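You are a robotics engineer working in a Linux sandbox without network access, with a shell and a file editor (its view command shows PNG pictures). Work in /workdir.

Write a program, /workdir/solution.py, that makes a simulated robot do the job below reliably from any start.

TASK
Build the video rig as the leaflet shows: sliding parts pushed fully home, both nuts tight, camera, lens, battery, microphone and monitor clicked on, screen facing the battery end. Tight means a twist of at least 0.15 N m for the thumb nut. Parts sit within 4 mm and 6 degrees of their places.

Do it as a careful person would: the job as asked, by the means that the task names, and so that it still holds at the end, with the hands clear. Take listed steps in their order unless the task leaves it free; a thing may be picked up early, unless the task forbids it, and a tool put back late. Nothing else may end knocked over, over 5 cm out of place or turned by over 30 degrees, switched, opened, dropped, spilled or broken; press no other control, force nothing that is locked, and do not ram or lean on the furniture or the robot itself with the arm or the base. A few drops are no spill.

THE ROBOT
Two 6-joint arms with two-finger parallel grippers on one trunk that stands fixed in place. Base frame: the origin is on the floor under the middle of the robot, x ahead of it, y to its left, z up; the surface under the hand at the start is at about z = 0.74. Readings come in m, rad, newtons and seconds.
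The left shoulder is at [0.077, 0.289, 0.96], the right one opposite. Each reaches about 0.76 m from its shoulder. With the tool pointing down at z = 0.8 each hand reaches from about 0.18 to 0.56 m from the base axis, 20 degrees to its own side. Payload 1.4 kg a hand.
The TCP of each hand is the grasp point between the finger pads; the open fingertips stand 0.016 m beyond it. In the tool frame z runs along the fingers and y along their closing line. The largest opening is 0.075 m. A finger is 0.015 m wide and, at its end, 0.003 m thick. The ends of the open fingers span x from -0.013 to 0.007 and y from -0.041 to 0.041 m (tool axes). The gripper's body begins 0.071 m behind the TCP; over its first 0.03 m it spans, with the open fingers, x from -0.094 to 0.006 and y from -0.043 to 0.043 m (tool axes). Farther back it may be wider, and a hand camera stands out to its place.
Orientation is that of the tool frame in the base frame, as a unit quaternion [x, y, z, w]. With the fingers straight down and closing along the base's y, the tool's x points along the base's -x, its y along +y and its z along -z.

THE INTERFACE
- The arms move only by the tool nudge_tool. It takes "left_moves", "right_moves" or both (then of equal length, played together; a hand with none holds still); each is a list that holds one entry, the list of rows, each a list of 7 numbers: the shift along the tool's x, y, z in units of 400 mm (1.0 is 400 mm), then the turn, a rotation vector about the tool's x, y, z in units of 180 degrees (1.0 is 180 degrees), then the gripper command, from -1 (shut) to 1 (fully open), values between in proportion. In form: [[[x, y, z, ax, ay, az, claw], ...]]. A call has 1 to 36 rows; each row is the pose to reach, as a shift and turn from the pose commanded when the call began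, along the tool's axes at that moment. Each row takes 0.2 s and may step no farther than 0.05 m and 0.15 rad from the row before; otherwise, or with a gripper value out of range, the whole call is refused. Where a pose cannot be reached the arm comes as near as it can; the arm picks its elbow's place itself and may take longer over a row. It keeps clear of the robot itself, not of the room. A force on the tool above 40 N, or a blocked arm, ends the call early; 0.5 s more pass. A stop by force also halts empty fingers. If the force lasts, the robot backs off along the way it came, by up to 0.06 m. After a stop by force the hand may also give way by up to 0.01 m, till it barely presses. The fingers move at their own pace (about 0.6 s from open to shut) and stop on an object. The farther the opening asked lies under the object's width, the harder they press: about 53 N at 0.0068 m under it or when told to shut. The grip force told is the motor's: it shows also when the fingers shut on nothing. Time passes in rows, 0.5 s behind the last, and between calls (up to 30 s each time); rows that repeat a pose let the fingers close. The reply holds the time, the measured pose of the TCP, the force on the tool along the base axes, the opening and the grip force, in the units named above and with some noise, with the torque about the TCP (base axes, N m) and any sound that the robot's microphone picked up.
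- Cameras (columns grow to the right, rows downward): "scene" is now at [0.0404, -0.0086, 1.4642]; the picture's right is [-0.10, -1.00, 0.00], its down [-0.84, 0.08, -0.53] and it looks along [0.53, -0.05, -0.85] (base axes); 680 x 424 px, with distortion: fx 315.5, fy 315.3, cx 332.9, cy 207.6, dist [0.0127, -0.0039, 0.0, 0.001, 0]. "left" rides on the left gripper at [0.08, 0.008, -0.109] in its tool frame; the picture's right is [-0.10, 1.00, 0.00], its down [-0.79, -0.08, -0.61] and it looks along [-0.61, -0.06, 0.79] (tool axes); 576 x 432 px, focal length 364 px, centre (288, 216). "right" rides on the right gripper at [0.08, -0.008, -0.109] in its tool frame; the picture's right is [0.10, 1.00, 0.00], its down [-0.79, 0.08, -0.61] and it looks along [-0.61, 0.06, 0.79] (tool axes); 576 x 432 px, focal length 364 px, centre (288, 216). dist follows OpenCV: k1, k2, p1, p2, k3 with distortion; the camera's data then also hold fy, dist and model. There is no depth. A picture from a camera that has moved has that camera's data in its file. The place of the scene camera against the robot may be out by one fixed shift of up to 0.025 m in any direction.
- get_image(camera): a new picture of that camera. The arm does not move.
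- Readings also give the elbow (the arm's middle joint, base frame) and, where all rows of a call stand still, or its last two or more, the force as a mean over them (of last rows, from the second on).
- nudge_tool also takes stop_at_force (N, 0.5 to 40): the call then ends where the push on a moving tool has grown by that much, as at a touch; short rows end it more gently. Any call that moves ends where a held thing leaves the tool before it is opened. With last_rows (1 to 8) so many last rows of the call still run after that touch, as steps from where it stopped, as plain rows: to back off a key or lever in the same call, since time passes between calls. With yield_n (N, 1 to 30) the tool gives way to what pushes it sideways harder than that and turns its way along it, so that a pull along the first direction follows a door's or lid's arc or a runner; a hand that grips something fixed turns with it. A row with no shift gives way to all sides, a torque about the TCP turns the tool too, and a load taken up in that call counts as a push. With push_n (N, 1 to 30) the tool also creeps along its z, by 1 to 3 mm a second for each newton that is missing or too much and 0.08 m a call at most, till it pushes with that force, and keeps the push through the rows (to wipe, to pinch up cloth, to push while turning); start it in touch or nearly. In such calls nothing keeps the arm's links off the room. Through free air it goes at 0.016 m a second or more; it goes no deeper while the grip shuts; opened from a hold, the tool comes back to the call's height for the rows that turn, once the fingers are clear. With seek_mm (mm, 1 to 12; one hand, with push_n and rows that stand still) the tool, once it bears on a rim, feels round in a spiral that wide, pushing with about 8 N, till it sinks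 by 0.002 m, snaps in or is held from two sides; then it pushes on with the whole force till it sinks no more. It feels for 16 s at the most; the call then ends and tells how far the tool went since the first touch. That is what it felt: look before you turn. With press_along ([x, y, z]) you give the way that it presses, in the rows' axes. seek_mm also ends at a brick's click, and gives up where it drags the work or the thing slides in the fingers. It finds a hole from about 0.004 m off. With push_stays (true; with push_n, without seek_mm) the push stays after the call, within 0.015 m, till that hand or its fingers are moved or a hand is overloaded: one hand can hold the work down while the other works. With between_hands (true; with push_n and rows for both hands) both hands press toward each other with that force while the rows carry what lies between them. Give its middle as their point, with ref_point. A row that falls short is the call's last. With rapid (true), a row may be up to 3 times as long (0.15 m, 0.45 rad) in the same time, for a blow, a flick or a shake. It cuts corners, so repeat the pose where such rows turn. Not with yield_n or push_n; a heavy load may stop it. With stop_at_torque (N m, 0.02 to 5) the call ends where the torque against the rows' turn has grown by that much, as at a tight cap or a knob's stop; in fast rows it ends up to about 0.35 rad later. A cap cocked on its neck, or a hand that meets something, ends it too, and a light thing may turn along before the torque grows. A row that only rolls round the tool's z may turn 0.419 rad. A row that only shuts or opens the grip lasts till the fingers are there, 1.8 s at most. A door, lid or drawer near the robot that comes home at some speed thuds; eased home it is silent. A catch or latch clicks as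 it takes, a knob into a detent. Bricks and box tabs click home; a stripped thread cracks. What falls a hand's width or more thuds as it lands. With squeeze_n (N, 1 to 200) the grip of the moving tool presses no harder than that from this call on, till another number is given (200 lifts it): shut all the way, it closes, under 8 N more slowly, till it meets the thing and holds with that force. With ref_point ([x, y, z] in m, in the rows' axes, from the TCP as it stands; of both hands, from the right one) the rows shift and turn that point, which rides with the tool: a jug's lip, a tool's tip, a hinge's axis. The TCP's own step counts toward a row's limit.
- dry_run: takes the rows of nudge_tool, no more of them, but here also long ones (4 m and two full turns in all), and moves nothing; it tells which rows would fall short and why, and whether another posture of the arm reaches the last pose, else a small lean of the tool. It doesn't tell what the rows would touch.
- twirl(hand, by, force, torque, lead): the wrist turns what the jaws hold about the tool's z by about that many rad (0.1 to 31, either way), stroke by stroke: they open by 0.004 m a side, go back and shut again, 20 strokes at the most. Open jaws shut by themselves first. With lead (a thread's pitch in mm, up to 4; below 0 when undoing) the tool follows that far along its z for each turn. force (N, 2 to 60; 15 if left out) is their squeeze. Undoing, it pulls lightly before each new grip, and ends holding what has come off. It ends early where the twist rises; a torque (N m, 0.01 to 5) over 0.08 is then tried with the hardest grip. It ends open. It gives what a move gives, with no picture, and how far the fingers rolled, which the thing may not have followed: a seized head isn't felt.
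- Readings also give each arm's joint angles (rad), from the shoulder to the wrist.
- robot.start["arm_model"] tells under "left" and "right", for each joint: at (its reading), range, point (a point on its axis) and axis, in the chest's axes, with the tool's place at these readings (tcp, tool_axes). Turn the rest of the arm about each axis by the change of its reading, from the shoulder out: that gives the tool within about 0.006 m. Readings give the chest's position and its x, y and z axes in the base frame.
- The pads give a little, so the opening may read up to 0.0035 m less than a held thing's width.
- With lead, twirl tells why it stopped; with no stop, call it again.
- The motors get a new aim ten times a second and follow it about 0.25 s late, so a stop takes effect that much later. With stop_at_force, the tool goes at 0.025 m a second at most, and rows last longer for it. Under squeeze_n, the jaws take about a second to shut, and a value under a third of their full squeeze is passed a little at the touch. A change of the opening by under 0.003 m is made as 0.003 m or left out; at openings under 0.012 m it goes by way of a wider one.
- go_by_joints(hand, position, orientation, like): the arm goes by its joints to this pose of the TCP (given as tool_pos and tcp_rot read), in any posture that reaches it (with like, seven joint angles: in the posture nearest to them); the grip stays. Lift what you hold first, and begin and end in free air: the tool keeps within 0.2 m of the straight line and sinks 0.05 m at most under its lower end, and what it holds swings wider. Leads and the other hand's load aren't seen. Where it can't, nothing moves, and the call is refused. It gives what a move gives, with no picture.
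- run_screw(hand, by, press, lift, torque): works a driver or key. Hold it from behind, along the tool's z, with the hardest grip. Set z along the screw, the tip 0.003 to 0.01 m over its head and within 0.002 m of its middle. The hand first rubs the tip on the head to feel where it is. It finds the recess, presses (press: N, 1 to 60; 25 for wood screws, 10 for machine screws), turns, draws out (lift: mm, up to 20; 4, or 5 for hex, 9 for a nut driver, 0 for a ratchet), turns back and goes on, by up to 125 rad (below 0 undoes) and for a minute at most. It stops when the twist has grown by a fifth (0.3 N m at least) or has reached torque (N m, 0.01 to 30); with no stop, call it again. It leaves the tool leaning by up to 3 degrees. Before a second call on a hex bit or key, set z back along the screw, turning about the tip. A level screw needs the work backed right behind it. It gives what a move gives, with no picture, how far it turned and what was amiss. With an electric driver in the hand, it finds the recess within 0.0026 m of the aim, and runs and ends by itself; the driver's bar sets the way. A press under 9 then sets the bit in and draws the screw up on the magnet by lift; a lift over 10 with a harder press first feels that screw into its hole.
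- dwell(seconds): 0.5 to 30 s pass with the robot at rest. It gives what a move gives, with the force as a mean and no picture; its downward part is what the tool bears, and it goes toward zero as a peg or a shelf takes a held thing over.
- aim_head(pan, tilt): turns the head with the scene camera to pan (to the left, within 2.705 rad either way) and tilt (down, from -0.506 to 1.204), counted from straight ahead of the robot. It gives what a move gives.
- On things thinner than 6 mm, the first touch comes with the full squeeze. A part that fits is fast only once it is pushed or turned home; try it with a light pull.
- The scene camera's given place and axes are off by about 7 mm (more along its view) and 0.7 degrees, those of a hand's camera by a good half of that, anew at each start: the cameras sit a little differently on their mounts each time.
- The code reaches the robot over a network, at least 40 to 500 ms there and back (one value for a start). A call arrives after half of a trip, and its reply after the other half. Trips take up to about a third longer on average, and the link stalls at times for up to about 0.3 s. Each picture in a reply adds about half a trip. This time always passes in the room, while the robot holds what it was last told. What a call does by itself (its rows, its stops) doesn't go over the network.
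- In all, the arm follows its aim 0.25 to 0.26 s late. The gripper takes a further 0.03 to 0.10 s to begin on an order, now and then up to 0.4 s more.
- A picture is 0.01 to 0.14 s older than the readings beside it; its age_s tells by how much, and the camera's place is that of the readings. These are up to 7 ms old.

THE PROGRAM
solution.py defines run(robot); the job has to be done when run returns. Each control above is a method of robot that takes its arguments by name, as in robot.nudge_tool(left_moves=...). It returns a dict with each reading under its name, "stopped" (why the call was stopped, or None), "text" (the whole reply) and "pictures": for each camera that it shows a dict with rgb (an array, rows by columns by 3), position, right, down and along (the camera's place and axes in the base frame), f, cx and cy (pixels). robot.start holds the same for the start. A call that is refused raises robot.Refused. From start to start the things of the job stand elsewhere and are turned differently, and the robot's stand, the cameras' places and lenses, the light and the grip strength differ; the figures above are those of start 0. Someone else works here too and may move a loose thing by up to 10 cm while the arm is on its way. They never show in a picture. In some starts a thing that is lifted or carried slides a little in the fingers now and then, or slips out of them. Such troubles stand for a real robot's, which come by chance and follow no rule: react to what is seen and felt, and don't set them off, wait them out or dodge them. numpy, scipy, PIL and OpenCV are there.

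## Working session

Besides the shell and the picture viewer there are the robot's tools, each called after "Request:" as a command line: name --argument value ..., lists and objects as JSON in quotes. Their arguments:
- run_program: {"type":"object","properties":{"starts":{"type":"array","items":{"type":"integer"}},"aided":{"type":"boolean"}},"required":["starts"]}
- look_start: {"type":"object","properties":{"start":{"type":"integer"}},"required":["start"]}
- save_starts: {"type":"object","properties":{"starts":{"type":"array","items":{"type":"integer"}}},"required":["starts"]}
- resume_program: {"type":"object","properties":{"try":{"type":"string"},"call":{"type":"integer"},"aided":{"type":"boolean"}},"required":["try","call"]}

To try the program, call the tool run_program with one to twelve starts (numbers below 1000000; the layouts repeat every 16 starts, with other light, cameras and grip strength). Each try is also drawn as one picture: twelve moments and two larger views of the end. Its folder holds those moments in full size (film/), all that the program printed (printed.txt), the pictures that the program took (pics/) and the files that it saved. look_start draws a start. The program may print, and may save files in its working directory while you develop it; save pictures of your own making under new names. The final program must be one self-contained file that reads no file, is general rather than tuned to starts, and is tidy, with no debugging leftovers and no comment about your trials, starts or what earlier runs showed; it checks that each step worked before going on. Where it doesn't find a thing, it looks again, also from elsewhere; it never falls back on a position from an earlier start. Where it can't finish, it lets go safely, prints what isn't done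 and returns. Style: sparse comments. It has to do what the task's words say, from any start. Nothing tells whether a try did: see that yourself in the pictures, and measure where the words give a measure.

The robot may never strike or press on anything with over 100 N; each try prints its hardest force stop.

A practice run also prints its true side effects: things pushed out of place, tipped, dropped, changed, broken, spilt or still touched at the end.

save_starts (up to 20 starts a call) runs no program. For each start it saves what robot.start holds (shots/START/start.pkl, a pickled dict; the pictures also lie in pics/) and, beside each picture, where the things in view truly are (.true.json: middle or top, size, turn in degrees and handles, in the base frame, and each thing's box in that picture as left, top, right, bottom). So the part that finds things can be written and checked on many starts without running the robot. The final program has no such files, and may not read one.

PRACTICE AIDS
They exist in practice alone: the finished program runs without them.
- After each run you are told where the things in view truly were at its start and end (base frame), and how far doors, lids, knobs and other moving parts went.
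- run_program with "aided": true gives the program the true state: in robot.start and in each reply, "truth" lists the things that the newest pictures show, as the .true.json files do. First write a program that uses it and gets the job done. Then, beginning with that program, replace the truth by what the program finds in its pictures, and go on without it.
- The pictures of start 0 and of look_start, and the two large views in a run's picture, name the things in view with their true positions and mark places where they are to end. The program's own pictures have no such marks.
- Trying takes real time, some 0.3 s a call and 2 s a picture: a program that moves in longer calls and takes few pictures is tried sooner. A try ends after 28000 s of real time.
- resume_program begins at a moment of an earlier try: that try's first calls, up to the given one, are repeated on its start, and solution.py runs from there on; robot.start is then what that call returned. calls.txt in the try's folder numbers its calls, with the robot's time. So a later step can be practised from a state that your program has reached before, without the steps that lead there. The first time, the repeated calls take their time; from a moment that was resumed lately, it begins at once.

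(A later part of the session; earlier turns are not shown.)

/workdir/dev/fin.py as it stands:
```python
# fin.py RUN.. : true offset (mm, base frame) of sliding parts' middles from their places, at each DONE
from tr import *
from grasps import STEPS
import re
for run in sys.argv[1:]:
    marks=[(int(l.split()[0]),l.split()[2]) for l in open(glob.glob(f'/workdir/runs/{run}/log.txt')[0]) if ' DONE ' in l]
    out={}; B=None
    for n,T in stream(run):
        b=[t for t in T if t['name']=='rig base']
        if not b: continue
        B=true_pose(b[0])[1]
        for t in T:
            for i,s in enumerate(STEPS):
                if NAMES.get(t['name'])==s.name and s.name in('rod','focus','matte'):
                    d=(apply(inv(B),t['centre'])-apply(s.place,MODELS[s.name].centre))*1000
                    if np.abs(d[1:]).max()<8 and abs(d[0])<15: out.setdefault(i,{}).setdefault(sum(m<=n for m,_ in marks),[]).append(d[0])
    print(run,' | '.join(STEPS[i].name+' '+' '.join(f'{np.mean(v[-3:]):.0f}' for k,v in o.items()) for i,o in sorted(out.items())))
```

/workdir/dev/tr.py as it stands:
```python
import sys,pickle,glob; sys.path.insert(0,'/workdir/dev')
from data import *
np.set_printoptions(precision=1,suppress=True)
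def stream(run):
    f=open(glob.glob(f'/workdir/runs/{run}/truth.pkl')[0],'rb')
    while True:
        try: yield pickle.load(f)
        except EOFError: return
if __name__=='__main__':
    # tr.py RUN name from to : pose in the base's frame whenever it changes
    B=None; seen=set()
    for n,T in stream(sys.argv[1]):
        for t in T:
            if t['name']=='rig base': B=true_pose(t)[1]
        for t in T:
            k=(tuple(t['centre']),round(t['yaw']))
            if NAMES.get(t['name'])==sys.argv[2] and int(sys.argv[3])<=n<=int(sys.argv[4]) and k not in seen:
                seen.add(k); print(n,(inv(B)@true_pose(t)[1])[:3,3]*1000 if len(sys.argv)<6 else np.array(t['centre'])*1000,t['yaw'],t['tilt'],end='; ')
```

```bash
cd /workdir/dev; cat world.py detect.py
```

```text
from arm import *
from detect import *

PLAIN = ('base', 'full rod rest', 'full filter rest', 'plate', 'focus', 'battery', 'mic')
KINDS = PLAIN + ('camera', 'full lens rest', 'matte', 'monitor', 'nut', 'nut')
# Turns about a part's middle that leave it looking much the same.
TWINS = {'camera': [rz(PI)], 'battery': [rx(PI), rx(QUARTER), rx(-QUARTER)], 'matte': [rz(PI)], 'lens': [rz(PI)]}


def yaw_of(M):
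    return np.arctan2(M[1, 0] - M[0, 1], M[0, 0] + M[1, 1])


def turned(model, M, R):
    return M @ pose(R, model.centre - R @ model.centre)


def doubt(view, model, M, slide, spin, shift=0.0025, turn=0.012):
    """Covariance of a pose in a view: the camera's own, and the thing's sliding and spinning on the table."""
    A, up = adjoint(inv(M)), M[:3, :3].T @ view.up
    spinning = np.r_[np.cross(model.centre, up), up]
    cov = A @ spread(shift, turn) @ A.T + spin ** 2 * np.outer(spinning, spinning)
    cov[:3, :3] += slide ** 2 * (np.eye(3) - np.outer(up, up))
    return cov


class Match(Fit):
    """A fit, with how much of the thing shows and how well edges and colours agree."""

    def __init__(self, view, model, M, cov, others=(), wide=True):
        super().__init__(view, model, M, cov, others, wide)
        self.view = view
        self.shown, self.colours, surroundings = agreement(view, model, self.M, others)
        self.quality = self.score * self.colours * (0.5 + 0.5 * surroundings)

    @property
    def place(self):
        return self.view.pose @ self.M


class Spot:
    """Where a thing lies on the table, with its sightings there."""

    def __init__(self, M, stance):
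        P = M @ inv(stance)
        self.P = self.first = on_table(P[0, 3], P[1, 3], yaw_of(P))
        self.stance, self.sightings = stance, []

    @property
    def M(self):
        return self.P @ self.stance

    def add(self, match):
        view, A = match.view, adjoint(inv(match.M))
        K = np.linalg.inv(np.eye(6) + match.info @ A @ spread(0.0015, 0.008) @ A.T)
        self.sightings.append((view.arm, view.read, view.arm.mount @ match.M, K @ match.info, K @ match.pull))


def adjust(arms, spots, rounds=2, tolerance=3.0):
    """Fits the arms' joint errors and the spots to all sightings."""
    spots = [s for s in spots if s.sightings]
    firmness = np.r_[np.tile(1 / ERROR_SPREAD ** 2, 2), np.tile([400, 400, 50], len(spots))]
    for _ in range(rounds):
        H, g = np.diag(firmness), np.zeros(len(firmness))
        for arm, k in zip(arms, (slice(0, 12), slice(12, 24))):
            g[k] = H[k, k] @ (USUAL_ERRORS - arm.errors) - arm.tip_firmness @ arm.errors
            H[k, k] += arm.tip_firmness
        for i, spot in enumerate(spots):
            B = adjoint(inv(spot.stance))[:, [0, 1, 5]]
            g[26 + 3 * i] = firmness[26] * yaw_of(inv(spot.P) @ spot.first)
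            for arm, read, seen, W, pull in spot.sightings:
                M = arm.at(read + arm.error_at(read)) @ seen
                J = arm.sensitivity(read, M[:3, 3])
                A, off = np.hstack([-(M[:3, :3].T @ J.reshape(2, 3, 12)).reshape(6, 12), B]), twist_between(M, spot.M)
                k = np.r_[12 * arms.index(arm) + np.arange(12), 24 + 3 * i + np.arange(3)]
                weight = 1 / (1 + off @ W @ off / tolerance ** 2)
                H[np.ix_(k, k)] += weight * A.T @ W @ A
                g[k] += weight * A.T @ (pull - W @ off)
        step = np.linalg.solve(H, g)
        for arm, change in zip(arms, step[:24].reshape(2, 12)):
            arm.errors = arm.errors + change
        for spot, (x, y, yaw) in zip(spots, step[24:].reshape(-1, 3)):
            spot.P = spot.P @ pose(rz(yaw), (x, y, 0))


class Thing:
    """A part or a rest. It rides on a carrier: a spot, a hand or the base."""

    def __init__(self, name):
        self.name, self.model, self.carrier, self.offset = name, MODELS[name], None, np.eye(4)
        self.failed = []
        self.astray = self.elusive = self.stuck = self.fast = False

    def ride(self, carrier, offset=np.eye(4)):
        self.carrier, self.offset, self.astray = carrier, offset, False

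    @property
    def M(self):
        return self.carrier.M @ self.offset

    @property
    def centre(self):
        return apply(self.M, self.model.centre)

    @property
    def lying(self):
        return isinstance(self.carrier, Spot)

    @property
    def loose(self):
        return self.lying and self.name != 'base'

    @property
    def portable(self):
        cradled = self.name in ('rod', 'filter') and self.centre[2] > TABLE + 0.015
        return self.loose and self.name not in CRADLED and not cradled and not self.stuck


@functools.lru_cache(400)
def candidates(view, name, fallen=False):
    model, found = MODELS[name], []
    for _, k, P in rough_poses(view, name, range(len(STANCES[name] if fallen else USUAL[name]))):
        M = inv(view.pose) @ P @ STANCES[name][k]
        found.append(Match(view, model, M, doubt(view, model, M, 0.003, 0.14, 0.006, 0.035)))
        found[-1].stance = STANCES[name][k]
    return [m for m in found if m.shown > 0.4 and m.quality > 0.2]


class World:
    """What is known of the things and of the arms' errors."""

    def __init__(self, robot):
        self.robot, self.arms, self.done = robot, [Arm(robot, side) for side in SIDE], {}
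        self.things, self.spots, self.table, self.leaflet = [], [], np.zeros((1, 3)), on_table(0.55, 0.05, 0)

    def all(self, name):
        return [t for t in self.things if t.name == name]

    @property
    def base(self):
        return self.all('base')[0]

    def bodies(self, *without, view=None):
        frame = inv(view.pose) if view else np.eye(4)
        bodies = [(t.model, frame @ t.M) for t in self.things if t not in without and t.carrier]
        return bodies + [(SLAB, frame)] * bool(view)

    def lay(self, thing, M, stance=None):
        if stance is None:
            stance = max(STANCES[thing.name], key=lambda S: M[2, :3] @ S[2, :3] - abs(M[2, 3] - TABLE - S[2, 3]))
        self.spots.append(Spot(M, stance))
        thing.ride(self.spots[-1])

    def match(self, view, thing, slide=0.002, spin=0.03, M=None):
        M = inv(view.pose) @ (thing.M if M is None else M)
        return Match(view, thing.model, M, doubt(view, thing.model, M, slide, spin), self.bodies(thing, view=view))

    def matches(self, views, thing, M=None):
        centre = apply(thing.M if M is None else M, thing.model.centre)
        found = []
        for view in views:
            c = apply(inv(view.pose), centre)
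            if 0.03 < c[2] < 0.7 and view.inside(view.project(c), -0.5 * thing.model.radius * view.f / c[2]):
                found.append(self.match(view, thing, 0.003, 0.05, M))
        return [m for m in found if m.shown > 0.25]

    def gone(self, thing, views):
        """Whether these views show that a thing is no longer in its place."""
        looks = [agreement(v, thing.model, inv(v.pose) @ thing.M, self.bodies(thing, view=v))[:2] + (v,) for v in views
                 if 0.08 < apply(inv(v.pose), thing.centre)[2] < 0.55]
        looks = [(colours, view) for shown, colours, view in looks if shown > 0.55]
        if not looks or max(colours for colours, _ in looks) > 0.6:
            return False
        matches = [self.match(view, thing, 0.006, 0.08) for _, view in looks]
        return all(m.quality < 0.22 and m.shown > 0.4 for m in matches)

    def best_twin(self, thing, matches, lead=0.0):
        """The turn of a thing that its looks speak for, if not the one assumed."""
        def vote(m, R):
            if thing.name == 'matte':
                return (self.match(m.view, thing, 0.005, 0.08, turned(thing.model, m.place, R)).quality - m.quality) / 5
            return preference(m.view, thing.model, m.M, turned(thing.model, m.M, R), self.bodies(thing, view=m.view))

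        votes = [(sum(vote(m, R) for m in matches), R) for R in TWINS.get(thing.name, [])]
        most, R = max(votes, key=lambda v: v[0], default=(0, None))
        return R if most > lead else None

    def find(self, thing, views, fallen=False):
        """Looks for a thing anywhere in these views, and lays it where it is found."""
        model, guesses, best, most = thing.model, [], None, 0.08
        for m in sorted((m for v in views for m in candidates(v, thing.name, fallen)), key=lambda m: -m.quality):
            spot = Spot(m.place, m.stance)
            free = body_distance(skin_balls(model, spot.M), self.bodies(thing)) > -0.004 and body_distance(
                np.r_[apply(spot.M, model.centre), 0][None], self.bodies(thing)) > 0.008
            near = [gap(spot.P, g.P) for g in guesses if g.stance is spot.stance]
            if free and len(guesses) < 6 and not any(d < 0.02 and (a < 0.3 or thing.name == 'nut') for d, a in near):
                guesses.append(spot)
        for spot in guesses:
            matches = self.matches(views, thing, spot.M)
            support = sum(m.shown * (m.quality - 0.28) for m in matches)
            if support > most:
                best, most = (spot, matches), support
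        if not best:
            return False
        spot, matches = best
        R = self.best_twin(thing, matches)
        self.lay(thing, spot.M if R is None else turned(model, spot.M, R))
        for m in matches if R is None else self.matches(views, thing):
            if m.quality > 0.3:
                thing.carrier.add(m)
        adjust(self.arms, self.spots)
        return True

    def calibrate(self, views):
        """A first fit of the arms' errors, on the things that are hard to mistake."""
        spots = []
        for name in PLAIN:
            found = [max(c, key=lambda m: m.quality) for c in (candidates(v, name) for v in views) if c]
            if found:
                best = max(found, key=lambda m: m.quality)
                spots.append(Spot(best.place, best.stance))
                for m in found:
                    d, a = gap(m.place, best.place)
                    if m.quality > 0.35 and d < 0.12 and a < 0.5:
                        spots[-1].add(m)
        for tolerance in (20, 8, 3):
            adjust(self.arms, spots, 3, tolerance)
        self.spots += spots
        return spots

    def map_table(self, views):
        """The outline of as much of the table as has been seen, and the foot of the leaflet."""
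        x, y = np.meshgrid(np.arange(0.1, 1.0, 0.01), np.arange(-0.8, 0.8, 0.01))
        points, votes = np.stack([x, y, 0 * x + TABLE], -1), 0
        for view in views:
            P = apply(inv(view.pose), points)
            seen = np.where(P[..., 2] > 0.05, view.class_at(view.project(P)), len(CLASSES) - 1)
            votes = votes + np.eye(len(CLASSES))[seen] / np.sum(P * P, -1, keepdims=True)
        green, light = (votes[..., CLASSES.index(k)] / (votes[..., :-1].sum(-1) + 1) for k in ('table', 'light'))
        mask = cv2.morphologyEx((green > 0.23).astype(np.uint8), cv2.MORPH_OPEN, np.ones((4, 4), np.uint8))
        _, labels, stats, _ = cv2.connectedComponentsWithStats(mask)
        if len(stats) > 1:
            self.table = ConvexHull(points[labels == 1 + stats[1:, cv2.CC_STAT_AREA].argmax(), :2]).equations
        u, v = np.meshgrid(np.arange(-30, 31), np.arange(-30, 31))
        most = 0.8
        for yaw in np.radians(np.arange(-20, 21, 2)):
            behind, aside = u * np.cos(yaw) + v * np.sin(yaw), np.abs(v * np.cos(yaw) - u * np.sin(yaw))
            inside = (behind > 0) & (behind < 8) & (aside < 22)
            around = (np.abs(behind) < 4) & (aside < 26) & ~inside
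            score = cv2.filter2D(light - green, -1, inside / inside.sum()) + cv2.filter2D(green, -1, around / around.sum())
            if score.max() > most:
                most, self.leaflet = score.max(), on_table(x.flat[score.argmax()], y.flat[score.argmax()], yaw)

    def margin(self, points, edges=True):
        """How far points of the table are from the leaflet and from the table's edges."""
        p = (points - self.leaflet[:2, 3]) @ self.leaflet[:2, :2]
        return np.minimum(-(points @ self.table[:, :2].T + self.table[:, 2]).max(-1) if edges else 1,
                          np.maximum(-p[..., 0], np.abs(p[..., 1]) - 0.23))

    def take_stock(self, views):
        """Finds the things that are still unknown, and parts the rests from what lies on them."""
        for thing in [t for t in self.things if not t.carrier]:
            if self.find(thing, views) and thing.name.startswith('full '):
                rest = Thing(thing.name[5:])
                self.lay(rest, thing.M)
                self.things[self.things.index(thing)] = rest
                for name, place in CRADLED[rest.name]:
                    self.things.append(Thing(name))
                    self.lay(self.things[-1], thing.M @ shift(*np.array(place) / 1000), STANCES[name][-1])
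        return all(t.carrier for t in self.things)
from space import *


def stance(name, R=np.eye(3)):
    """The pose of a part that lies turned by R, with its middle over the origin and the table at z = 0."""
    model = MODELS[name]
    return pose(R, -np.r_[(R @ model.centre)[:2], (model.skin @ R[2]).min()])


def on_table(x, y, yaw):
    return pose(rz(yaw), (x, y, TABLE))


QUARTER = PI / 2
# The ways in which each thing can lie: the usual ones, and those after a fall.
USUAL = {name: [np.eye(3)] for name in SHAPES}
USUAL.update(camera=[np.eye(3), rx(QUARTER), rx(-QUARTER)], battery=[np.eye(3), ry(QUARTER)],
             mic=[np.eye(3), rx(1.6), rx(-1.6)], monitor=[np.eye(3), ry(-1.69)], filter=[ry(QUARTER)])
FALLEN = {'focus': [ry(1.3), ry(-1.3)], 'matte': [ry(QUARTER), ry(-QUARTER)], 'lens': [ry(-QUARTER)],
          'camera': [ry(QUARTER), ry(-QUARTER)], 'battery': [ry(-QUARTER), rx(QUARTER), rx(-QUARTER), rx(PI)],
          'monitor': [rx(QUARTER), rx(-QUARTER), ry(1.69)], 'nut': [rx(PI), ry(QUARTER)]}
STANCES = {name: [stance(name, R) for R in USUAL[name] + FALLEN.get(name, [])] for name in SHAPES}
for (name, place), *_ in CRADLED.values():
    STANCES[name].append(shift(-MODELS[name].centre[0], 0, place[2] / 1000))
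ANCHOR = {'focus': 'red', 'nut': 'red', 'battery': 'orange', 'plate': 'light', 'mic': 'yellow', 'rod': 'light',
          'monitor': 'dark', 'filter': 'blue', 'full filter rest': 'blue', 'full rod rest': 'wood',
          'rod rest': 'wood', 'lens rest': 'wood', 'filter rest': 'wood'}
CELLS, SHIFTS, YAWS = 28, 9, 24


def billboard(n, cell):
    u = (np.arange(n) - (n - 1) / 2) * cell
    return np.stack([*np.meshgrid(u, u), np.ones((n, n))], -1)


def facing(direction):
    right = unit(np.cross(direction, Z) + 1e-9 * Y)
    return np.column_stack([right, np.cross(unit(direction), right), unit(direction)])


def rim(mask):
    return (cv2.dilate(mask.astype(np.uint8), np.ones((5, 5), np.uint8)[1:-1, 1:-1]) > 0) & ~mask


@functools.cache
def templates(name, k, elevation):
    """For each yaw, the paints of a patch of pixels and the weights with which they speak for the part."""
    model, S, distance = MODELS[name], STANCES[name][k], 0.45
    R = facing(np.array([np.cos(elevation), 0, -np.sin(elevation)]))
    eye = inv(pose(R, apply(S, model.centre) - distance * R[:, 2]))
    rays = billboard(CELLS, 2.3 * model.radius / CELLS / distance).reshape(-1, 3)
    paints, weights = [], []
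    for yaw in np.arange(YAWS) * 2 * PI / YAWS:
        _, body, _, _, paint = cast_rays(rays, [(model, eye @ pose(rz(yaw)) @ S)])
        mask = body >= 0
        ring = rim(mask.reshape(CELLS, CELLS)).ravel()
        paints.append(paint)
        weights.append(0.6 * mask / mask.sum() + 0.4 * ring / ring.sum())
    return np.array(paints, np.uint8), np.array(weights, np.float32)[..., None]


def on_level(view, rays, z):
    """Where rays, given in the base frame, meet this height."""
    eye = view.pose[:3, 3]
    return eye + rays * ((z - eye[2]) / np.minimum(rays[..., 2:], -1e-3))


def seeds(view, name):
    """Places where the picture has much of the thing's colour."""
    small = view.classes[1::3, 1::3]
    table = np.argwhere(cv2.erode((small == 0).astype(np.uint8), np.ones((3, 3), np.uint8)))[:, ::-1]
    if len(table) < 50:
        return []
    hull = cv2.fillConvexPoly(np.zeros(small.shape, np.uint8), cv2.convexHull(table.astype(np.int32)), 1)
    mask = (small == CLASSES.index(ANCHOR.get(name, 'dark'))) & (cv2.dilate(hull, np.ones((7, 7), np.uint8)) > 0)
    if name == 'monitor':
        mask |= small == CLASSES.index('screen')
    sigma = 0.4 * MODELS[name].radius * view.f / 3 / (1.15 * (view.pose[2, 3] - TABLE))
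    density = cv2.GaussianBlur(mask.astype(np.float32), (0, 0), sigma)
    v, u = np.nonzero((density >= cv2.dilate(density, np.ones((5, 5), np.uint8))) & (density > 0.05))
    order = np.argsort(-density[v, u])
    places = on_level(view, view.rays(np.column_stack([u, v])[order] * 3.0 + 1) @ view.pose[:3, :3].T, TABLE + 0.02)
    return [p for p in places if 0.1 < p[0] < 0.82 and abs(p[1]) < 0.8 and
            np.linalg.norm(p - view.pose[:3, 3]) < 0.68][:8]


def rough_poses(view, name, stances):
    """The best template matches of a thing in a view: score, stance and place on the table."""
    model, found = MODELS[name], []
    for seed in seeds(view, name):
        d = seed - view.pose[:3, 3]
        R = facing(d)
        rays = billboard(CELLS + 2 * SHIFTS, 2.3 * model.radius / CELLS / np.linalg.norm(d)) @ R.T
        patch = view.class_at(view.project(rays @ view.pose[:3, :3]))
        onehot = np.eye(len(CLASSES), dtype=np.float32)[patch]
        windows = np.lib.stride_tricks.sliding_window_view(onehot, (CELLS, CELLS, len(CLASSES)))
        windows = windows.reshape((2 * SHIFTS + 1) ** 2, -1)
        for k in stances:
            paints, weights = templates(name, k, round(np.arcsin(-R[2, 2]) * 5) / 5)
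            score = windows @ (AGREES[paints] * weights).reshape(YAWS, -1).T
            best = score.max(0) - 1e-4 * np.arange(YAWS)
            for j in np.flatnonzero((best >= np.roll(best, 1)) & (best > np.roll(best, -1)) & (best > 0.68)):
                row, col = np.array(divmod(score[:, j].argmax(), 2 * SHIFTS + 1)) + CELLS // 2
                ray = rays[row - 1:row + 1, col - 1:col + 1].mean((0, 1))
                p = on_level(view, ray, TABLE + apply(STANCES[name][k], model.centre)[2])
                found.append((best[j], k, on_table(p[0], p[1], np.arctan2(d[1], d[0]) + j * 2 * PI / YAWS)))
    found.sort(key=lambda f: -f[0])
    ranks = [min(i / 2, sum(g[1] == f[1] for g in found[:i])) for i, f in enumerate(found)]
    return [f for f, rank in zip(found, ranks) if rank < (4 if name == 'nut' else 2) and f[0] > found[0][0] - 0.15]


def patch_of(view, model, M, n=44):
    c = apply(M, model.centre)
    R = facing(c[[2, 0, 1]])[[1, 2, 0]]
    rays = billboard(n, 2.5 * model.radius / n / max(np.linalg.norm(c), 1.3 * model.radius)).reshape(-1, 3) @ R.T
    rays[:, 2] = np.maximum(rays[:, 2], 1e-3)
    return view.project(rays)


def agreement(view, model, M, others=()):
    """How much of a part shows at pose M, how well its colours agree, and how much of its rim is as expected."""
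    uv = patch_of(view, model, M)
    depth, body, _, _, paint, _ = view.cast(uv, [(model, M), *others])
    whole = np.isfinite(cast_rays(view.rays(uv), [(model, M)])[0])
    seen = view.class_at(uv)
    good, shown = AGREES[paint, seen], seen < len(CLASSES) - 1
    inside, ring = shown & (body == 0), shown & rim(whole.reshape(44, 44)).ravel()
    return inside.sum() / max(whole.sum(), 1), good[inside].sum() / max(inside.sum(), 1), \
        good[ring].sum() / max(ring.sum(), 1)


def preference(view, model, A, B, others=()):
    """How much better the colours agree with pose B than with A, where the two differ in paint."""
    uv = patch_of(view, model, A, 70)
    uv = uv[view.inside(uv)]
    if not len(uv):
        return 0.0
    a, b = (view.cast(uv, [(model, M), *others]) for M in (A, B))
    i = np.flatnonzero((a[1] == 0) & (b[1] == 0) & (a[4] != b[4]) & (view.block_depth(uv) > a[0]))
    if not len(i):
        return 0.0
    seen = np.log(view.sample(view.soft, uv[i]) + 8)
    off = [np.minimum(np.abs(seen - np.log(r[5][i] + 8)).mean(1), 0.8) for r in (a, b)]
    return np.sum(off[0] - off[1]) / np.sum(a[1] == 0)
```

```bash
cd /workdir/dev; cat kin.py; sed -n 150,378p vision.py
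```

```text
import numpy as np
from scipy.spatial.transform import Rotation as Rot

PI = np.pi
LOG = []
STAMP = []


def dbg(*a):
    print(*(f() for f in STAMP), *a, file=LOG[0] if LOG else None, flush=True)


SHOTS = []


def shot(view, bodies):
    if SHOTS: SHOTS[0](view, bodies)


X, Y, Z = np.eye(3)


def rx(a):
    c, s = np.cos(a), np.sin(a)
    return np.array([[1, 0, 0], [0, c, -s], [0, s, c]])


def ry(a):
    c, s = np.cos(a), np.sin(a)
    return np.array([[c, 0, s], [0, 1, 0], [-s, 0, c]])


def rz(a):
    c, s = np.cos(a), np.sin(a)
    return np.array([[c, -s, 0], [s, c, 0], [0, 0, 1]])


def rexp(v):
    a = np.sqrt(v[0] ** 2 + v[1] ** 2 + v[2] ** 2)
    if a < 1e-12:
        return np.eye(3)
    K = np.array([[0, -v[2], v[1]], [v[2], 0, -v[0]], [-v[1], v[0], 0]]) / a
    return np.eye(3) + np.sin(a) * K + (1 - np.cos(a)) * K @ K


def rlog(R):
    v = np.array([R[2, 1] - R[1, 2], R[0, 2] - R[2, 0], R[1, 0] - R[0, 1]]) / 2
    s, c = np.linalg.norm(v), (np.trace(R) - 1) / 2
    if c < -0.9:
        return Rot.from_matrix(R).as_rotvec()
    return v if s < 1e-9 else v / s * np.arctan2(s, c)


def pose(R=None, p=None):
    M = np.eye(4)
    if R is not None:
        M[:3, :3] = R
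    if p is not None:
        M[:3, 3] = p
    return M


def shift(x=0., y=0., z=0.):
    return pose(None, (x, y, z))


def inv(M):
    return pose(M[:3, :3].T, -M[:3, :3].T @ M[:3, 3])


def apply(M, pts):
    return np.asarray(pts) @ M[:3, :3].T + M[:3, 3]


def unit(v):
    v = np.asarray(v, float)
    return v / np.linalg.norm(v)


def wrap(a):
    return (a + PI) % (2 * PI) - PI


DOWN = np.diag([-1., 1, -1])
SIDE = {'left': 1, 'right': -1}
UPPER, FORE, FORE_BEND, WRIST = 0.264, 0.25224, 0.24017, 0.0741
HAND = np.array([0.044, 0, 0.1662])
Q_MIN = np.array([-2.58, -1.535, 0.035, -1.535, 0.035, -2.059])
Q_MAX = np.array([3.01, 2.059, 3.054, 1.535, 3.106, 2.059])


def root(side):
    return np.array([0.06, 0.3 * SIDE[side], 0.96])


def chain(side, q):
    s = SIDE[side]
    R1 = rz(-s * q[0])
    p2 = root(side) + 0.02 * R1[:, 0]
    p3 = p2 + R1 @ ry(q[1])[:, 2] * UPPER
    p4 = p3 + R1 @ ry(q[1] + q[2] - FORE_BEND)[:, 2] * FORE
    R4 = R1 @ ry(q[1] + q[2] + q[3])
    p5 = p4 + R4[:, 2] * WRIST
    R6 = R4 @ rx(-s * (q[4] - PI / 2)) @ rz(-s * q[5])
    points = np.array([root(side), p2, p3, p4, p5, p5])
    axes = np.array([-s * Z, R1[:, 1], R1[:, 1], R1[:, 1], -s * R4[:, 0], -s * R6[:, 2]])
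    return pose(R6, p5 + R6 @ HAND), points, axes


def fk(side, q):
    return chain(side, q)[0]


def jacobian(side, q, point=None):
    M, points, axes = chain(side, q)
    return np.hstack([np.cross(axes, (M[:3, 3] if point is None else point) - points), axes]).T


def ik_all(side, M):
    """Joint angles for a stack of tool poses; NaN where the wrist is out of reach."""
    s, R = SIDE[side], M[..., :3, :3]
    w = M[..., :3, 3] - R @ HAND - root(side)
    az = np.arctan2(w[..., 1], w[..., 0])
    c, n = np.cos(az)[..., None], np.sin(az)[..., None]
    out, across, up = c * R[..., 0, :] + n * R[..., 1, :], c * R[..., 1, :] - n * R[..., 0, :], R[..., 2, :]
    pitch = np.arctan2(out[..., 2], up[..., 2]) % (2 * PI)
    first = np.cos(pitch)[..., None] * out - np.sin(pitch)[..., None] * up
    yaw, roll = -np.arcsin(np.clip(across[..., 2], -1, 1)), np.arctan2(-first[..., 1], first[..., 0])
    r = np.hypot(w[..., 0], w[..., 1]) - 0.02 - WRIST * np.sin(pitch)
    h = w[..., 2] - WRIST * np.cos(pitch)
    c = (r * r + h * h - UPPER ** 2 - FORE ** 2) / (2 * UPPER * FORE)
    bend = np.arccos(np.where(np.abs(c) < 1, c, np.nan))
    q2 = np.arctan2(r, h) - np.arctan2(FORE * np.sin(bend), UPPER + FORE * c)
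    q3 = bend + FORE_BEND
    return np.stack([-s * az, q2, q3, wrap(pitch - q2 - q3), PI / 2 - s * yaw, -s * roll], -1)


def slack(q):
    """How far the joints are from their limits and the elbow from being straight."""
    room = np.minimum(np.minimum(q - Q_MIN, Q_MAX - q).min(-1), (q[..., 2] - FORE_BEND - 0.2) / 2)
    return np.nan_to_num(room, nan=-1.0)


def ik(side, M, margin=0.0):
    q = ik_all(side, M)
    return q if slack(q) > margin else None


def between(A, B, t):
    return pose(A[:3, :3] @ rexp(t * rlog(A[:3, :3].T @ B[:3, :3])), A[:3, 3] + t * (B[:3, 3] - A[:3, 3]))


def gap(A, B):
    return np.linalg.norm(A[:3, 3] - B[:3, 3]), np.linalg.norm(rlog(A[:3, :3].T @ B[:3, :3]))


def line(A, B, step=0.01, turn=0.06):
    d, a = gap(A, B)
    n = int(max(d / step, a / turn)) + 1
    return [between(A, B, (i + 1) / n) for i in range(n)]
        """Pixels of these edge points, their tangents and normals in the picture, and their foreshortening."""
        uv = self.project(P)
        T = self.project(P + 1e-3 * tangent) - uv
        length = np.linalg.norm(T, axis=1) + 1e-9
        T /= length[:, None]
        return uv, T, T[:, ::-1] * [1, -1], length * P[:, 2] / self.f * 1e3

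    def rays(self, uv):
        return np.column_stack([(uv - self.c) / self.f, np.ones(len(uv))])

    def sample(self, image, uv):
        uv = uv.astype(np.float32)
        if uv.ndim == 2:
            return self.sample(image, uv[:, None])[:, 0]
        return cv2.remap(image, uv[..., 0], uv[..., 1], cv2.INTER_LINEAR, borderMode=cv2.BORDER_REPLICATE)

    def inside(self, uv, margin=2):
        return np.all((uv > margin) & (uv < np.array([self.w, self.h]) - 1 - margin), axis=-1)

    def block_depth(self, uv):
        ij = np.clip(np.rint(uv).astype(int), 0, [self.w - 1, self.h - 1])
        return self.blocked[ij[..., 1], ij[..., 0]]

    def cast(self, uv, bodies):
        """Depth, body, solid, normal, paint and expected colour at these pixels."""
        depth, body, solid, normal, paint = cast_rays(self.rays(uv), bodies)
        normal[body < 0] = self.up
        colour = RGB[paint] * self.gain * np.clip(0.55 + 0.45 * normal @ self.up, 0.4, 1)[:, None]
        return depth, body, solid, normal, paint, colour

    def classes(self):
        c = np.log(self.soft / self.gain + 8)
        light, r, b = c[..., 1], c[..., 0] - c[..., 1], c[..., 2] - c[..., 1]
        neutral = (np.abs(r + 0.1) < 0.26) & (np.abs(b + 0.12) < 0.2)
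        # A channel at the top of its range is brighter than it shows.
        full_r, full_g, full_b = np.moveaxis(self.soft > 246, -1, 0)
        rules = {'unseen': self.blocked < 1, 'red': r > 0.72, 'orange': (r > 0.23 - 0.1 * full_r) & (b < -0.25),
                 'yellow': (b < -0.65) & (light > 4.6), 'blue': (b > 0.26) | full_b & (r < -0.38),
                 'screen': (b > 0.02) & (r < -0.12),
                 'table': (np.hypot(r + 0.2, b + 0.21) < 0.09 + 0.07 * (full_g & ~full_r)) & (light > 4.5),
                 'wood': ((r > 0) | full_r) & (b < -0.2 + 0.05 * full_g) & (light > 4.2),
                 'dark': neutral & (light < 5.05), 'light': neutral}
        red, table = (cv2.dilate(rules[k].astype(np.uint8), np.ones((5, 5), np.uint8)) > 0 for k in ('red', 'table'))
        classes = np.select(list(rules.values()), [CLASSES.index(k) for k in rules], CLASSES.index('other'))
        classes[red & table & ~rules['red'] & ~rules['unseen']] = 0
        return classes.astype(np.uint8)

    def class_at(self, uv):
        ij = np.clip(np.rint(uv).astype(int), 0, [self.w - 1, self.h - 1])
        return np.where(self.inside(uv, -0.5), self.classes[ij[..., 1], ij[..., 0]], len(CLASSES) - 1)


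def cast_rays(D, bodies):
    depth, body, solid = np.full(len(D), np.inf), np.full(len(D), -1), np.full(len(D), -1)
    normal, paint, norm2 = np.zeros((len(D), 3)), np.zeros(len(D), int), np.sum(D * D, 1)
    for b, (model, M) in enumerate(bodies):
        c = apply(M, model.centre)
        near = np.flatnonzero(c @ c - np.maximum(D @ c, 0) ** 2 / norm2 < model.radius ** 2)
        if len(near):
            t, k, n = model.cast(-M[:3, :3].T @ M[:3, 3], D[near] @ M[:3, :3])
            hit = t < depth[near]
            i = near[hit]
            depth[i], body[i], solid[i], paint[i] = t[hit], b, k[hit], model.paint[k[hit]]
            normal[i] = n[hit] @ M[:3, :3].T
    return depth, body, solid, normal, paint


class Profiles:
    """Points of a model, with the picture's edges found along their normals."""

    def measure(self, view, M, p, t, group, reach, colour, vague, soft):
        self.view, self.reach, self.n, self.p, self.group = view, reach, len(p), p, group
        if self.n < 8:
            return
        P = apply(M, p)
        self.uv, T, self.N, _ = view.directions(P, t @ M[:3, :3].T)
        self.px_per_m = view.f / P[:, 2]
        self.blur = soft * self.px_per_m
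        d = np.arange(-reach - 2, reach + 2.01, 0.5)
        line = self.uv[:, None] + d[None, :, None] * self.N[:, None]
        strip = sum(view.sample(view.soft, line + s * T[:, None]) for s in (-1.5, 0, 1.5)) / 3
        grad = strip[:, 4:] - strip[:, :-4]
        level = (strip[:, 4:] + strip[:, :-4]).mean(2) / 2
        change = colour[1] - colour[0]
        size = np.linalg.norm(change, axis=1)
        sure = (size > 0.55 * np.linalg.norm(colour, axis=2).min(0) + 12) & ~vague
        along = np.einsum('ndc,nc->nd', grad, change / (size[:, None] + 1e-9))
        g = np.where(sure[:, None], np.maximum(along, -0.15 * along), np.linalg.norm(grad, axis=2))
        g[~view.inside(line[:, 2:-2], 1) | (view.block_depth(line[:, 2:-2]) < P[:, 2:] + 0.004)] = 0
        half = np.where(sure[:, None], np.maximum(0.13 * size[:, None], 4), 0) + 2.5 + 0.05 * level
        mid = g[:, 1:-1]
        peak = (mid > g[:, :-2]) & (mid >= g[:, 2:]) & (g[:, :-2] > 0) & (g[:, 2:] > 0)
        bend = np.minimum(g[:, :-2] - 2 * mid + g[:, 2:], -1e-6)
        place = d[3:-3] + 0.25 * np.clip((g[:, :-2] - g[:, 2:]) / bend, -1, 1)
        worth = np.where(peak, mid ** 2 / (mid ** 2 + half[:, 1:-1] ** 2), 0)
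        best = np.argsort(-(worth * (1 + 0.001 * mid)), axis=1)[:, :4 + reach // 3]
        self.place, self.worth = np.take_along_axis(place, best, 1), np.take_along_axis(worth, best, 1)

    def offsets(self, M):
        """Shift of each point along its normal at pose M, and its derivative by a twist in the model's frame."""
        P = apply(M, self.p)
        v = self.view
        g = np.column_stack([self.N, -np.sum(self.N * P[:, :2], 1) / P[:, 2]]) * (v.f / P[:, 2:]) @ M[:3, :3]
        return np.sum((v.project(P) - self.uv) * self.N, 1), np.hstack([g, np.cross(self.p, g)])

    def match(self, M, sigma):
        """Residuals, weights and derivatives for the likeliest picture edge at each point."""
        d, J = self.offsets(M)
        r = self.place - d[:, None]
        w = self.worth * np.exp(-0.5 * r ** 2 / (sigma ** 2 + (0.4 * self.blur[:, None]) ** 2))
        k, rows = w.argmax(1), np.arange(self.n)
        r, w = r[rows, k], w[rows, k]
        count = np.bincount(self.group, w)[self.group]
        bias = 0.15 ** 2 + (0.00012 * self.px_per_m) ** 2 + (0.35 * self.blur) ** 2
        return r, w / (0.3 + count * bias), J, w

    def table(self, sigma):
        grid = np.arange(-self.reach, self.reach + 0.01, 0.5)
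        return (self.worth[:, None] * np.exp(-0.5 * (grid[None, :, None] - self.place[:, None]) ** 2 / sigma ** 2)).max(2)


class Edges(Profiles):
    """The edges of a model that show at pose M among the other bodies."""

    def __init__(self, view, model, M, others=(), reach=8, most=700):
        sharp, p, t, solid, group, soft = model.outline(-M[:3, :3].T @ M[:3, 3])
        P = apply(M, p)
        i = np.flatnonzero(P[:, 2] > 0.03)
        i = i[view.inside(view.project(P[i]), 3)]
        i = i[view.block_depth(view.project(P[i])) > P[i, 2] + 0.004]
        i = thin(i, 2 * most)
        S = apply(M, sharp[i])
        at, _, N, length = view.directions(S, t[i] @ M[:3, :3].T)
        depth, body, hit, normal, paint, colour = (
            a.reshape((2, len(i)) + a.shape[1:])
            for a in view.cast(np.vstack([at - 0.6 * N, at + 0.6 * N]), [(model, M), *others]))
        own = (body == 0) & (hit == solid[i]) & (np.abs(depth - S[:, 2]) < 0.006)
        level = np.abs(np.minimum(depth[0], 9) - np.minimum(depth[1], 9)) < 0.003
        same = (paint[0] == paint[1]) & (np.sum(normal[0] * normal[1], 1) > 0.9) & level
        hidden = (depth < S[:, 2] - np.where(body > 0, 0.001, 0.006)).any(0)
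        ok = thin(np.flatnonzero(own.any(0) & ~hidden & ~same & (length > 0.25)), most)
        i, self.solid = i[ok], solid[i[ok]]
        vague = np.isin(paint[:, ok], [PAINT.index('steel'), PAINT.index('open')]).any(0)
        self.measure(view, M, p[i], t[i], group[i], reach, colour[:, ok], vague, soft[i])
        # The outline as a whole may look a little wider or narrower than it is, most of all on mirroring steel.
        self.swell = np.where(vague, 0.0005, 0.00012) * np.subtract(*own[:, ok].astype(int)) * view.f / S[ok, 2]


def thin(items, most):
    return items if len(items) <= most else items[np.linspace(0, len(items) - 1, most).astype(int)]


def moved(M, twist):
    return M @ pose(rexp(twist[3:]), twist[:3])


def twist_between(A, B):
    D = inv(A) @ B
    return np.r_[D[:3, 3], rlog(D[:3, :3])]


def adjoint(M):
    """Takes twists from M's own frame to the frame it is given in."""
    R, A = M[:3, :3], np.zeros((6, 6))
    A[:3, :3] = A[3:, 3:] = R
    A[:3, 3:] = np.cross(M[:3, 3], R.T).T
    return A


def spread(shift, turn):
    return np.diag(np.r_[np.ones(3) * shift, np.ones(3) * turn] ** 2)


RNG = np.random.default_rng(0)


def search(view, model, M, cov, others):
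    """Annealed random search over poses near M for the best edge match."""
    probe = Edges(view, model, M, others, 2, 100)
    if probe.n < 8:
        return M
    J = probe.offsets(M)[1]
    reach = int(np.clip(2.5 * np.sqrt(np.einsum('ni,ij,nj->n', J, cov, J).mean()) + 3, 5, 36))
    e = Edges(view, model, M, others, reach, 260)
    if e.n < 8:
        return M
    J = e.offsets(M)[1]
    L = np.linalg.cholesky(cov + 1e-14 * np.eye(6))
    A = (J @ L).astype(np.float32)
    val, vec = np.linalg.eigh(A.T @ A / e.n)
    A, L, gain = A @ vec, L @ vec, np.sqrt(np.maximum(val, 1e-6))
    z = RNG.normal(size=(1500, 6)) * np.minimum(1, gain / 3)
    z[0] = 0
    base = np.arange(e.n) * (4 * reach + 1)
    for sigma in (max(reach / 7, 2), 2.5, 1.8, 1.3, 1.0):
        table = e.table(sigma)
        table -= 0.5 * table.mean(1, keepdims=True)
        table[:, [0, -1]] = 0
        table = table.ravel()
        for _ in range(2):
            idx = np.clip((z.astype(np.float32) @ A.T * 2 + 2 * reach + 0.5).astype(np.int32), 0, 4 * reach)
            score = table[idx + base].mean(1) - 0.004 * np.sum(z * z, 1)
            top = z[np.argsort(-score)[:40]]
            z = np.vstack([top, top[RNG.integers(0, 40, 500) // RNG.integers(1, 4, 500)]
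                           + RNG.normal(size=(500, 6)) * np.minimum(0.5, 0.5 * sigma / gain)])
    return moved(M, L @ z[0])


class Fit:
    """The pose of a model in a view, from a guess M with covariance cov (twists in the model's frame)."""

    def __init__(self, view, model, M, cov, others=(), wide=True):
        guess, prior = M, np.linalg.inv(cov + 1e-14 * np.eye(6))
        self.info, self.score, self.n = np.zeros((6, 6)), 0.0, 0
        if wide:
            M = search(view, model, M, cov, others)
        for sigmas in ((2.5, 2, 1.5, 1.2), (1.2, 1, 0.8, 0.8)):
            e = Edges(view, model, M, others, 5)
            if e.n < 8:
                break
            for sigma in sigmas:
                r, w, J, good = e.match(M, sigma)
                K = J.T * w - np.outer((w * e.swell) @ J, w * e.swell) / (1 + w @ e.swell ** 2)
                self.info = K @ J
                M = moved(M, np.linalg.solve(self.info + prior, K @ r - prior @ twist_between(guess, M)))
            self.score, self.n, self.edges = good.mean(), e.n, e
            self.pull = K @ e.match(M, 0.8)[0]
        self.M, self.cov = M, np.linalg.inv(self.info + prior)
```

```bash
cd /workdir/dev; grep -n -A12 "^COLOURS\|^RGB\|^CLASSES" vision.py shapes.py | head -40; cat sitetest.py ed.py; grep -h "DONE" ../runs/039_start50/log.txt | cut -c1-80
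```

```text
shapes.py:4:CLASSES = ('table', 'dark', 'light', 'red', 'orange', 'yellow', 'wood', 'blue', 'screen', 'other', 'unseen')
shapes.py-5-# Each paint's colour when lit from above, and the classes that its pixels may fall in.
shapes.py:6:COLOURS = {
shapes.py-7-    'table': ((150, 185, 150), 'table'), 'black': ((66, 68, 66), 'dark'), 'dark': ((95, 98, 95), 'dark'),
shapes.py-8-    'grey': ((115, 118, 115), 'dark'), 'hole': ((25, 27, 25), 'dark'), 'glass': ((55, 80, 80), 'dark'),
shapes.py-9-    'steel': ((170, 178, 172), 'dark light'), 'white': ((245, 250, 246), 'light'),
shapes.py-10-    'brass': ((215, 195, 75), 'yellow wood orange'), 'yellow': ((250, 238, 78), 'yellow'),
shapes.py-11-    'red': ((225, 68, 50), 'red'), 'dark red': ((100, 20, 14), 'red orange dark'),
shapes.py-12-    'orange': ((255, 162, 88), 'orange'), 'blue': ((85, 135, 205), 'blue'), 'wood': ((212, 188, 128), 'wood'),
shapes.py-13-    'screen': ((145, 192, 215), 'screen light'), 'tint': ((80, 95, 75), 'dark wood other'),
shapes.py-14-    'open': ((200, 240, 200), ' '.join(CLASSES))}
shapes.py-15-PAINT = list(COLOURS)
shapes.py:16:RGB = np.array([COLOURS[c][0] for c in PAINT], float)
shapes.py-17-AGREES = np.array([[k in COLOURS[c][1].split() for k in CLASSES] for c in PAINT], np.float32)
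shapes.py-18-AGREES[:, -1] = 0.6
shapes.py-19-
shapes.py-20-
shapes.py-21-def box(x, y, z, colour, round=0.0):
shapes.py-22-    return dict(span=np.array([x, y, z], float).T / 1000, axis=-1, colour=colour, round=round / 1000, flat=0)
shapes.py-23-
shapes.py-24-
shapes.py-25-def cyl(axis, along, centre, dia, colour, round=0.0):
shapes.py-26-    spans = [(c - dia / 2, c + dia / 2) for c in centre]
shapes.py-27-    spans.insert(axis, along)
shapes.py-28-    return dict(box(*spans, colour, round), axis=axis)
from plantest import *
from ground import *
np.set_printoptions(precision=1,suppress=True,linewidth=170)
import kin; kin.LOG.append(open('/dev/null','w'))
class T(Preparer):
    def carry_out(s,leg,finish=None): s.out.append('>'+leg.thing.name[:3]); s.lay(leg.thing,leg.place)
    def drag(s,goal): s.out.append('D'); s.lay(s.base,goal)
for s in map(int,sys.argv[1:]):
    w=truth_world(s,T); w.out=out=[]; t0=time.time(); B0=w.base.M
    w.rate_sites(); c0=w.reach_cost(B0[None])
    for _ in range(20):
        if w.make_room(): break
    out.insert(0,f'{[np.r_[M[:2,3]*1000,np.degrees(yaw_of(M))].round().astype(int).tolist() for M in (B0,w.site)]} {c0}->{w.reach_cost(w.site[None])} {time.time()-t0:.0f}s'); out.append('\n   ')
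    keep=outline(lanes(w.site))
    for step in STEPS:
        w.step=step; o=''
        for _ in range(8):
            c=[t for t in w.all(step.name) if t.lying]
            if not c: break
            r=min((w.plan(t,step,keep) for t in c),key=lambda l:l.cost)
            if not r.arm: o+='FAIL'; break
            o+=r.arm.side[0]+('*' if r.grasp.skewed else '')+('' if r.thing in c else '['+r.thing.name+']')
            if r.place is None: o+=f'{r.cost:.1f}'; break
            w.lay(r.thing,r.place)
        out.append(step.name[:3]+':'+o)
        if c: r.thing.ride(w.base,step.place); w.done[step]=r.thing
    print(s,' '.join(out),flush=True)
def sub(f,a,b,n=1):
    f='/workdir/dev/'+f; s=open(f).read(); assert s.count(a)>=1,(f,a); open(f,'w').write(s.replace(a,b,n))
def cut(f,a,b,new):
    f='/workdir/dev/'+f; s=open(f).read(); i=s.index(a); j=s.index(b,i+1) if b else len(s); open(f,'w').write(s[:i]+new+s[j:])
38 DONE survey real 284 cpu 52 mem 369 sim 76
158 DONE room real 724 cpu 69 mem 369 sim 335
204 DONE rod real 923 cpu 71 mem 369 sim 436
248 DONE rod real 1144 cpu 72 mem 369 sim 530
300 DONE focus real 1441 cpu 77 mem 369 sim 647
358 DONE camera real 1709 cpu 81 mem 369 sim 772
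402 DONE lens real 1947 cpu 83 mem 369 sim 868
451 DONE matte real 2166 cpu 88 mem 369 sim 964
526 DONE battery real 2522 cpu 95 mem 369 sim 1128
569 DONE filter real 2770 cpu 104 mem 369 sim 1232
624 DONE plate real 3026 cpu 109 mem 369 sim 1352
948 DONE nut real 5236 cpu 118 mem 369 sim 2072
1112 DONE nut real 6461 cpu 126 mem 369 sim 2493
1162 DONE mic real 6736 cpu 133 mem 369 sim 2600
1243 DONE monitor real 7197 cpu 147 mem 369 sim 2805
```

```bash
cd /workdir/dev; export OMP_NUM_THREADS=1 OPENBLAS_NUM_THREADS=1; python fin.py ../runs/039_start50 ../runs/039_start49 2>&1 | cut -c1-150 | tail -24; sed -n 128,150p vision.py; grep -h "push on" ../runs/039_*/log.txt | awk '{print $4,$6}' | sort | uniq -c
```

```text
../runs/039_start50 rod -1 -1 -1 -1 -1 -1 -1 -1 -1 -1 -1 -1 -1 -1 | rod 0 -1 -1 -1 -1 -1 -1 -1 -1 -2 -2 -2 -2 | focus -1 -1 -1 -2 -2 -2 -2 -3 -3 -3 -3
../runs/039_start49 rod -1 -0 -0 -0 -0 -0 -0 -0 -0 -0 -2 -2 | rod -0 -0 -0 -0 -0 -0 -0 -0 -1 -2 -2 | focus -1 -1 -1 -1 -1 -2 -2 -2 -3 -3 | matte -1 -2
MODELS = {name: Model(solids) for name, solids in SHAPES.items()}


class View:
    """One picture of a hand camera. Poses are those of models in the camera's frame."""

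    def __init__(self, picture, blocked=None):
        self.rgb = np.ascontiguousarray(picture['rgb'])
        self.f, self.c = picture['f'], np.array([picture['cx'] - 0.5, picture['cy'] - 0.5])
        self.h, self.w = self.rgb.shape[:2]
        self.blocked = np.full((self.h, self.w), np.inf, np.float32) if blocked is None else blocked
        self.up = np.array([picture[k][2] for k in ('right', 'down', 'along')])
        self.soft = cv2.GaussianBlur(self.rgb.astype(np.float32), (0, 0), 0.7)
        px = cv2.resize(self.soft, None, fx=0.25, fy=0.25, interpolation=cv2.INTER_AREA).reshape(-1, 3)
        rg, bg = px[:, 0] / (px[:, 1] + 1), px[:, 2] / (px[:, 1] + 1)
        green = px[(rg > 0.55) & (rg < 0.97) & (bg > 0.55) & (bg < 0.97) & (rg + bg < 1.76) & (px[:, 1] > 90)]
        self.gain = np.median(green, 0) / RGB[0] if len(green) > 150 else np.ones(3)

    def project(self, p):
        return p[..., :2] / p[..., 2:] * self.f + self.c

    def directions(self, P, tangent):
        """Pixels of these edge points, their tangents and normals in the picture, and their foreshortening."""
      8 focus 0.0
      1 matte 0.04
     19 nut 0.022
     16 rod 0.015
```

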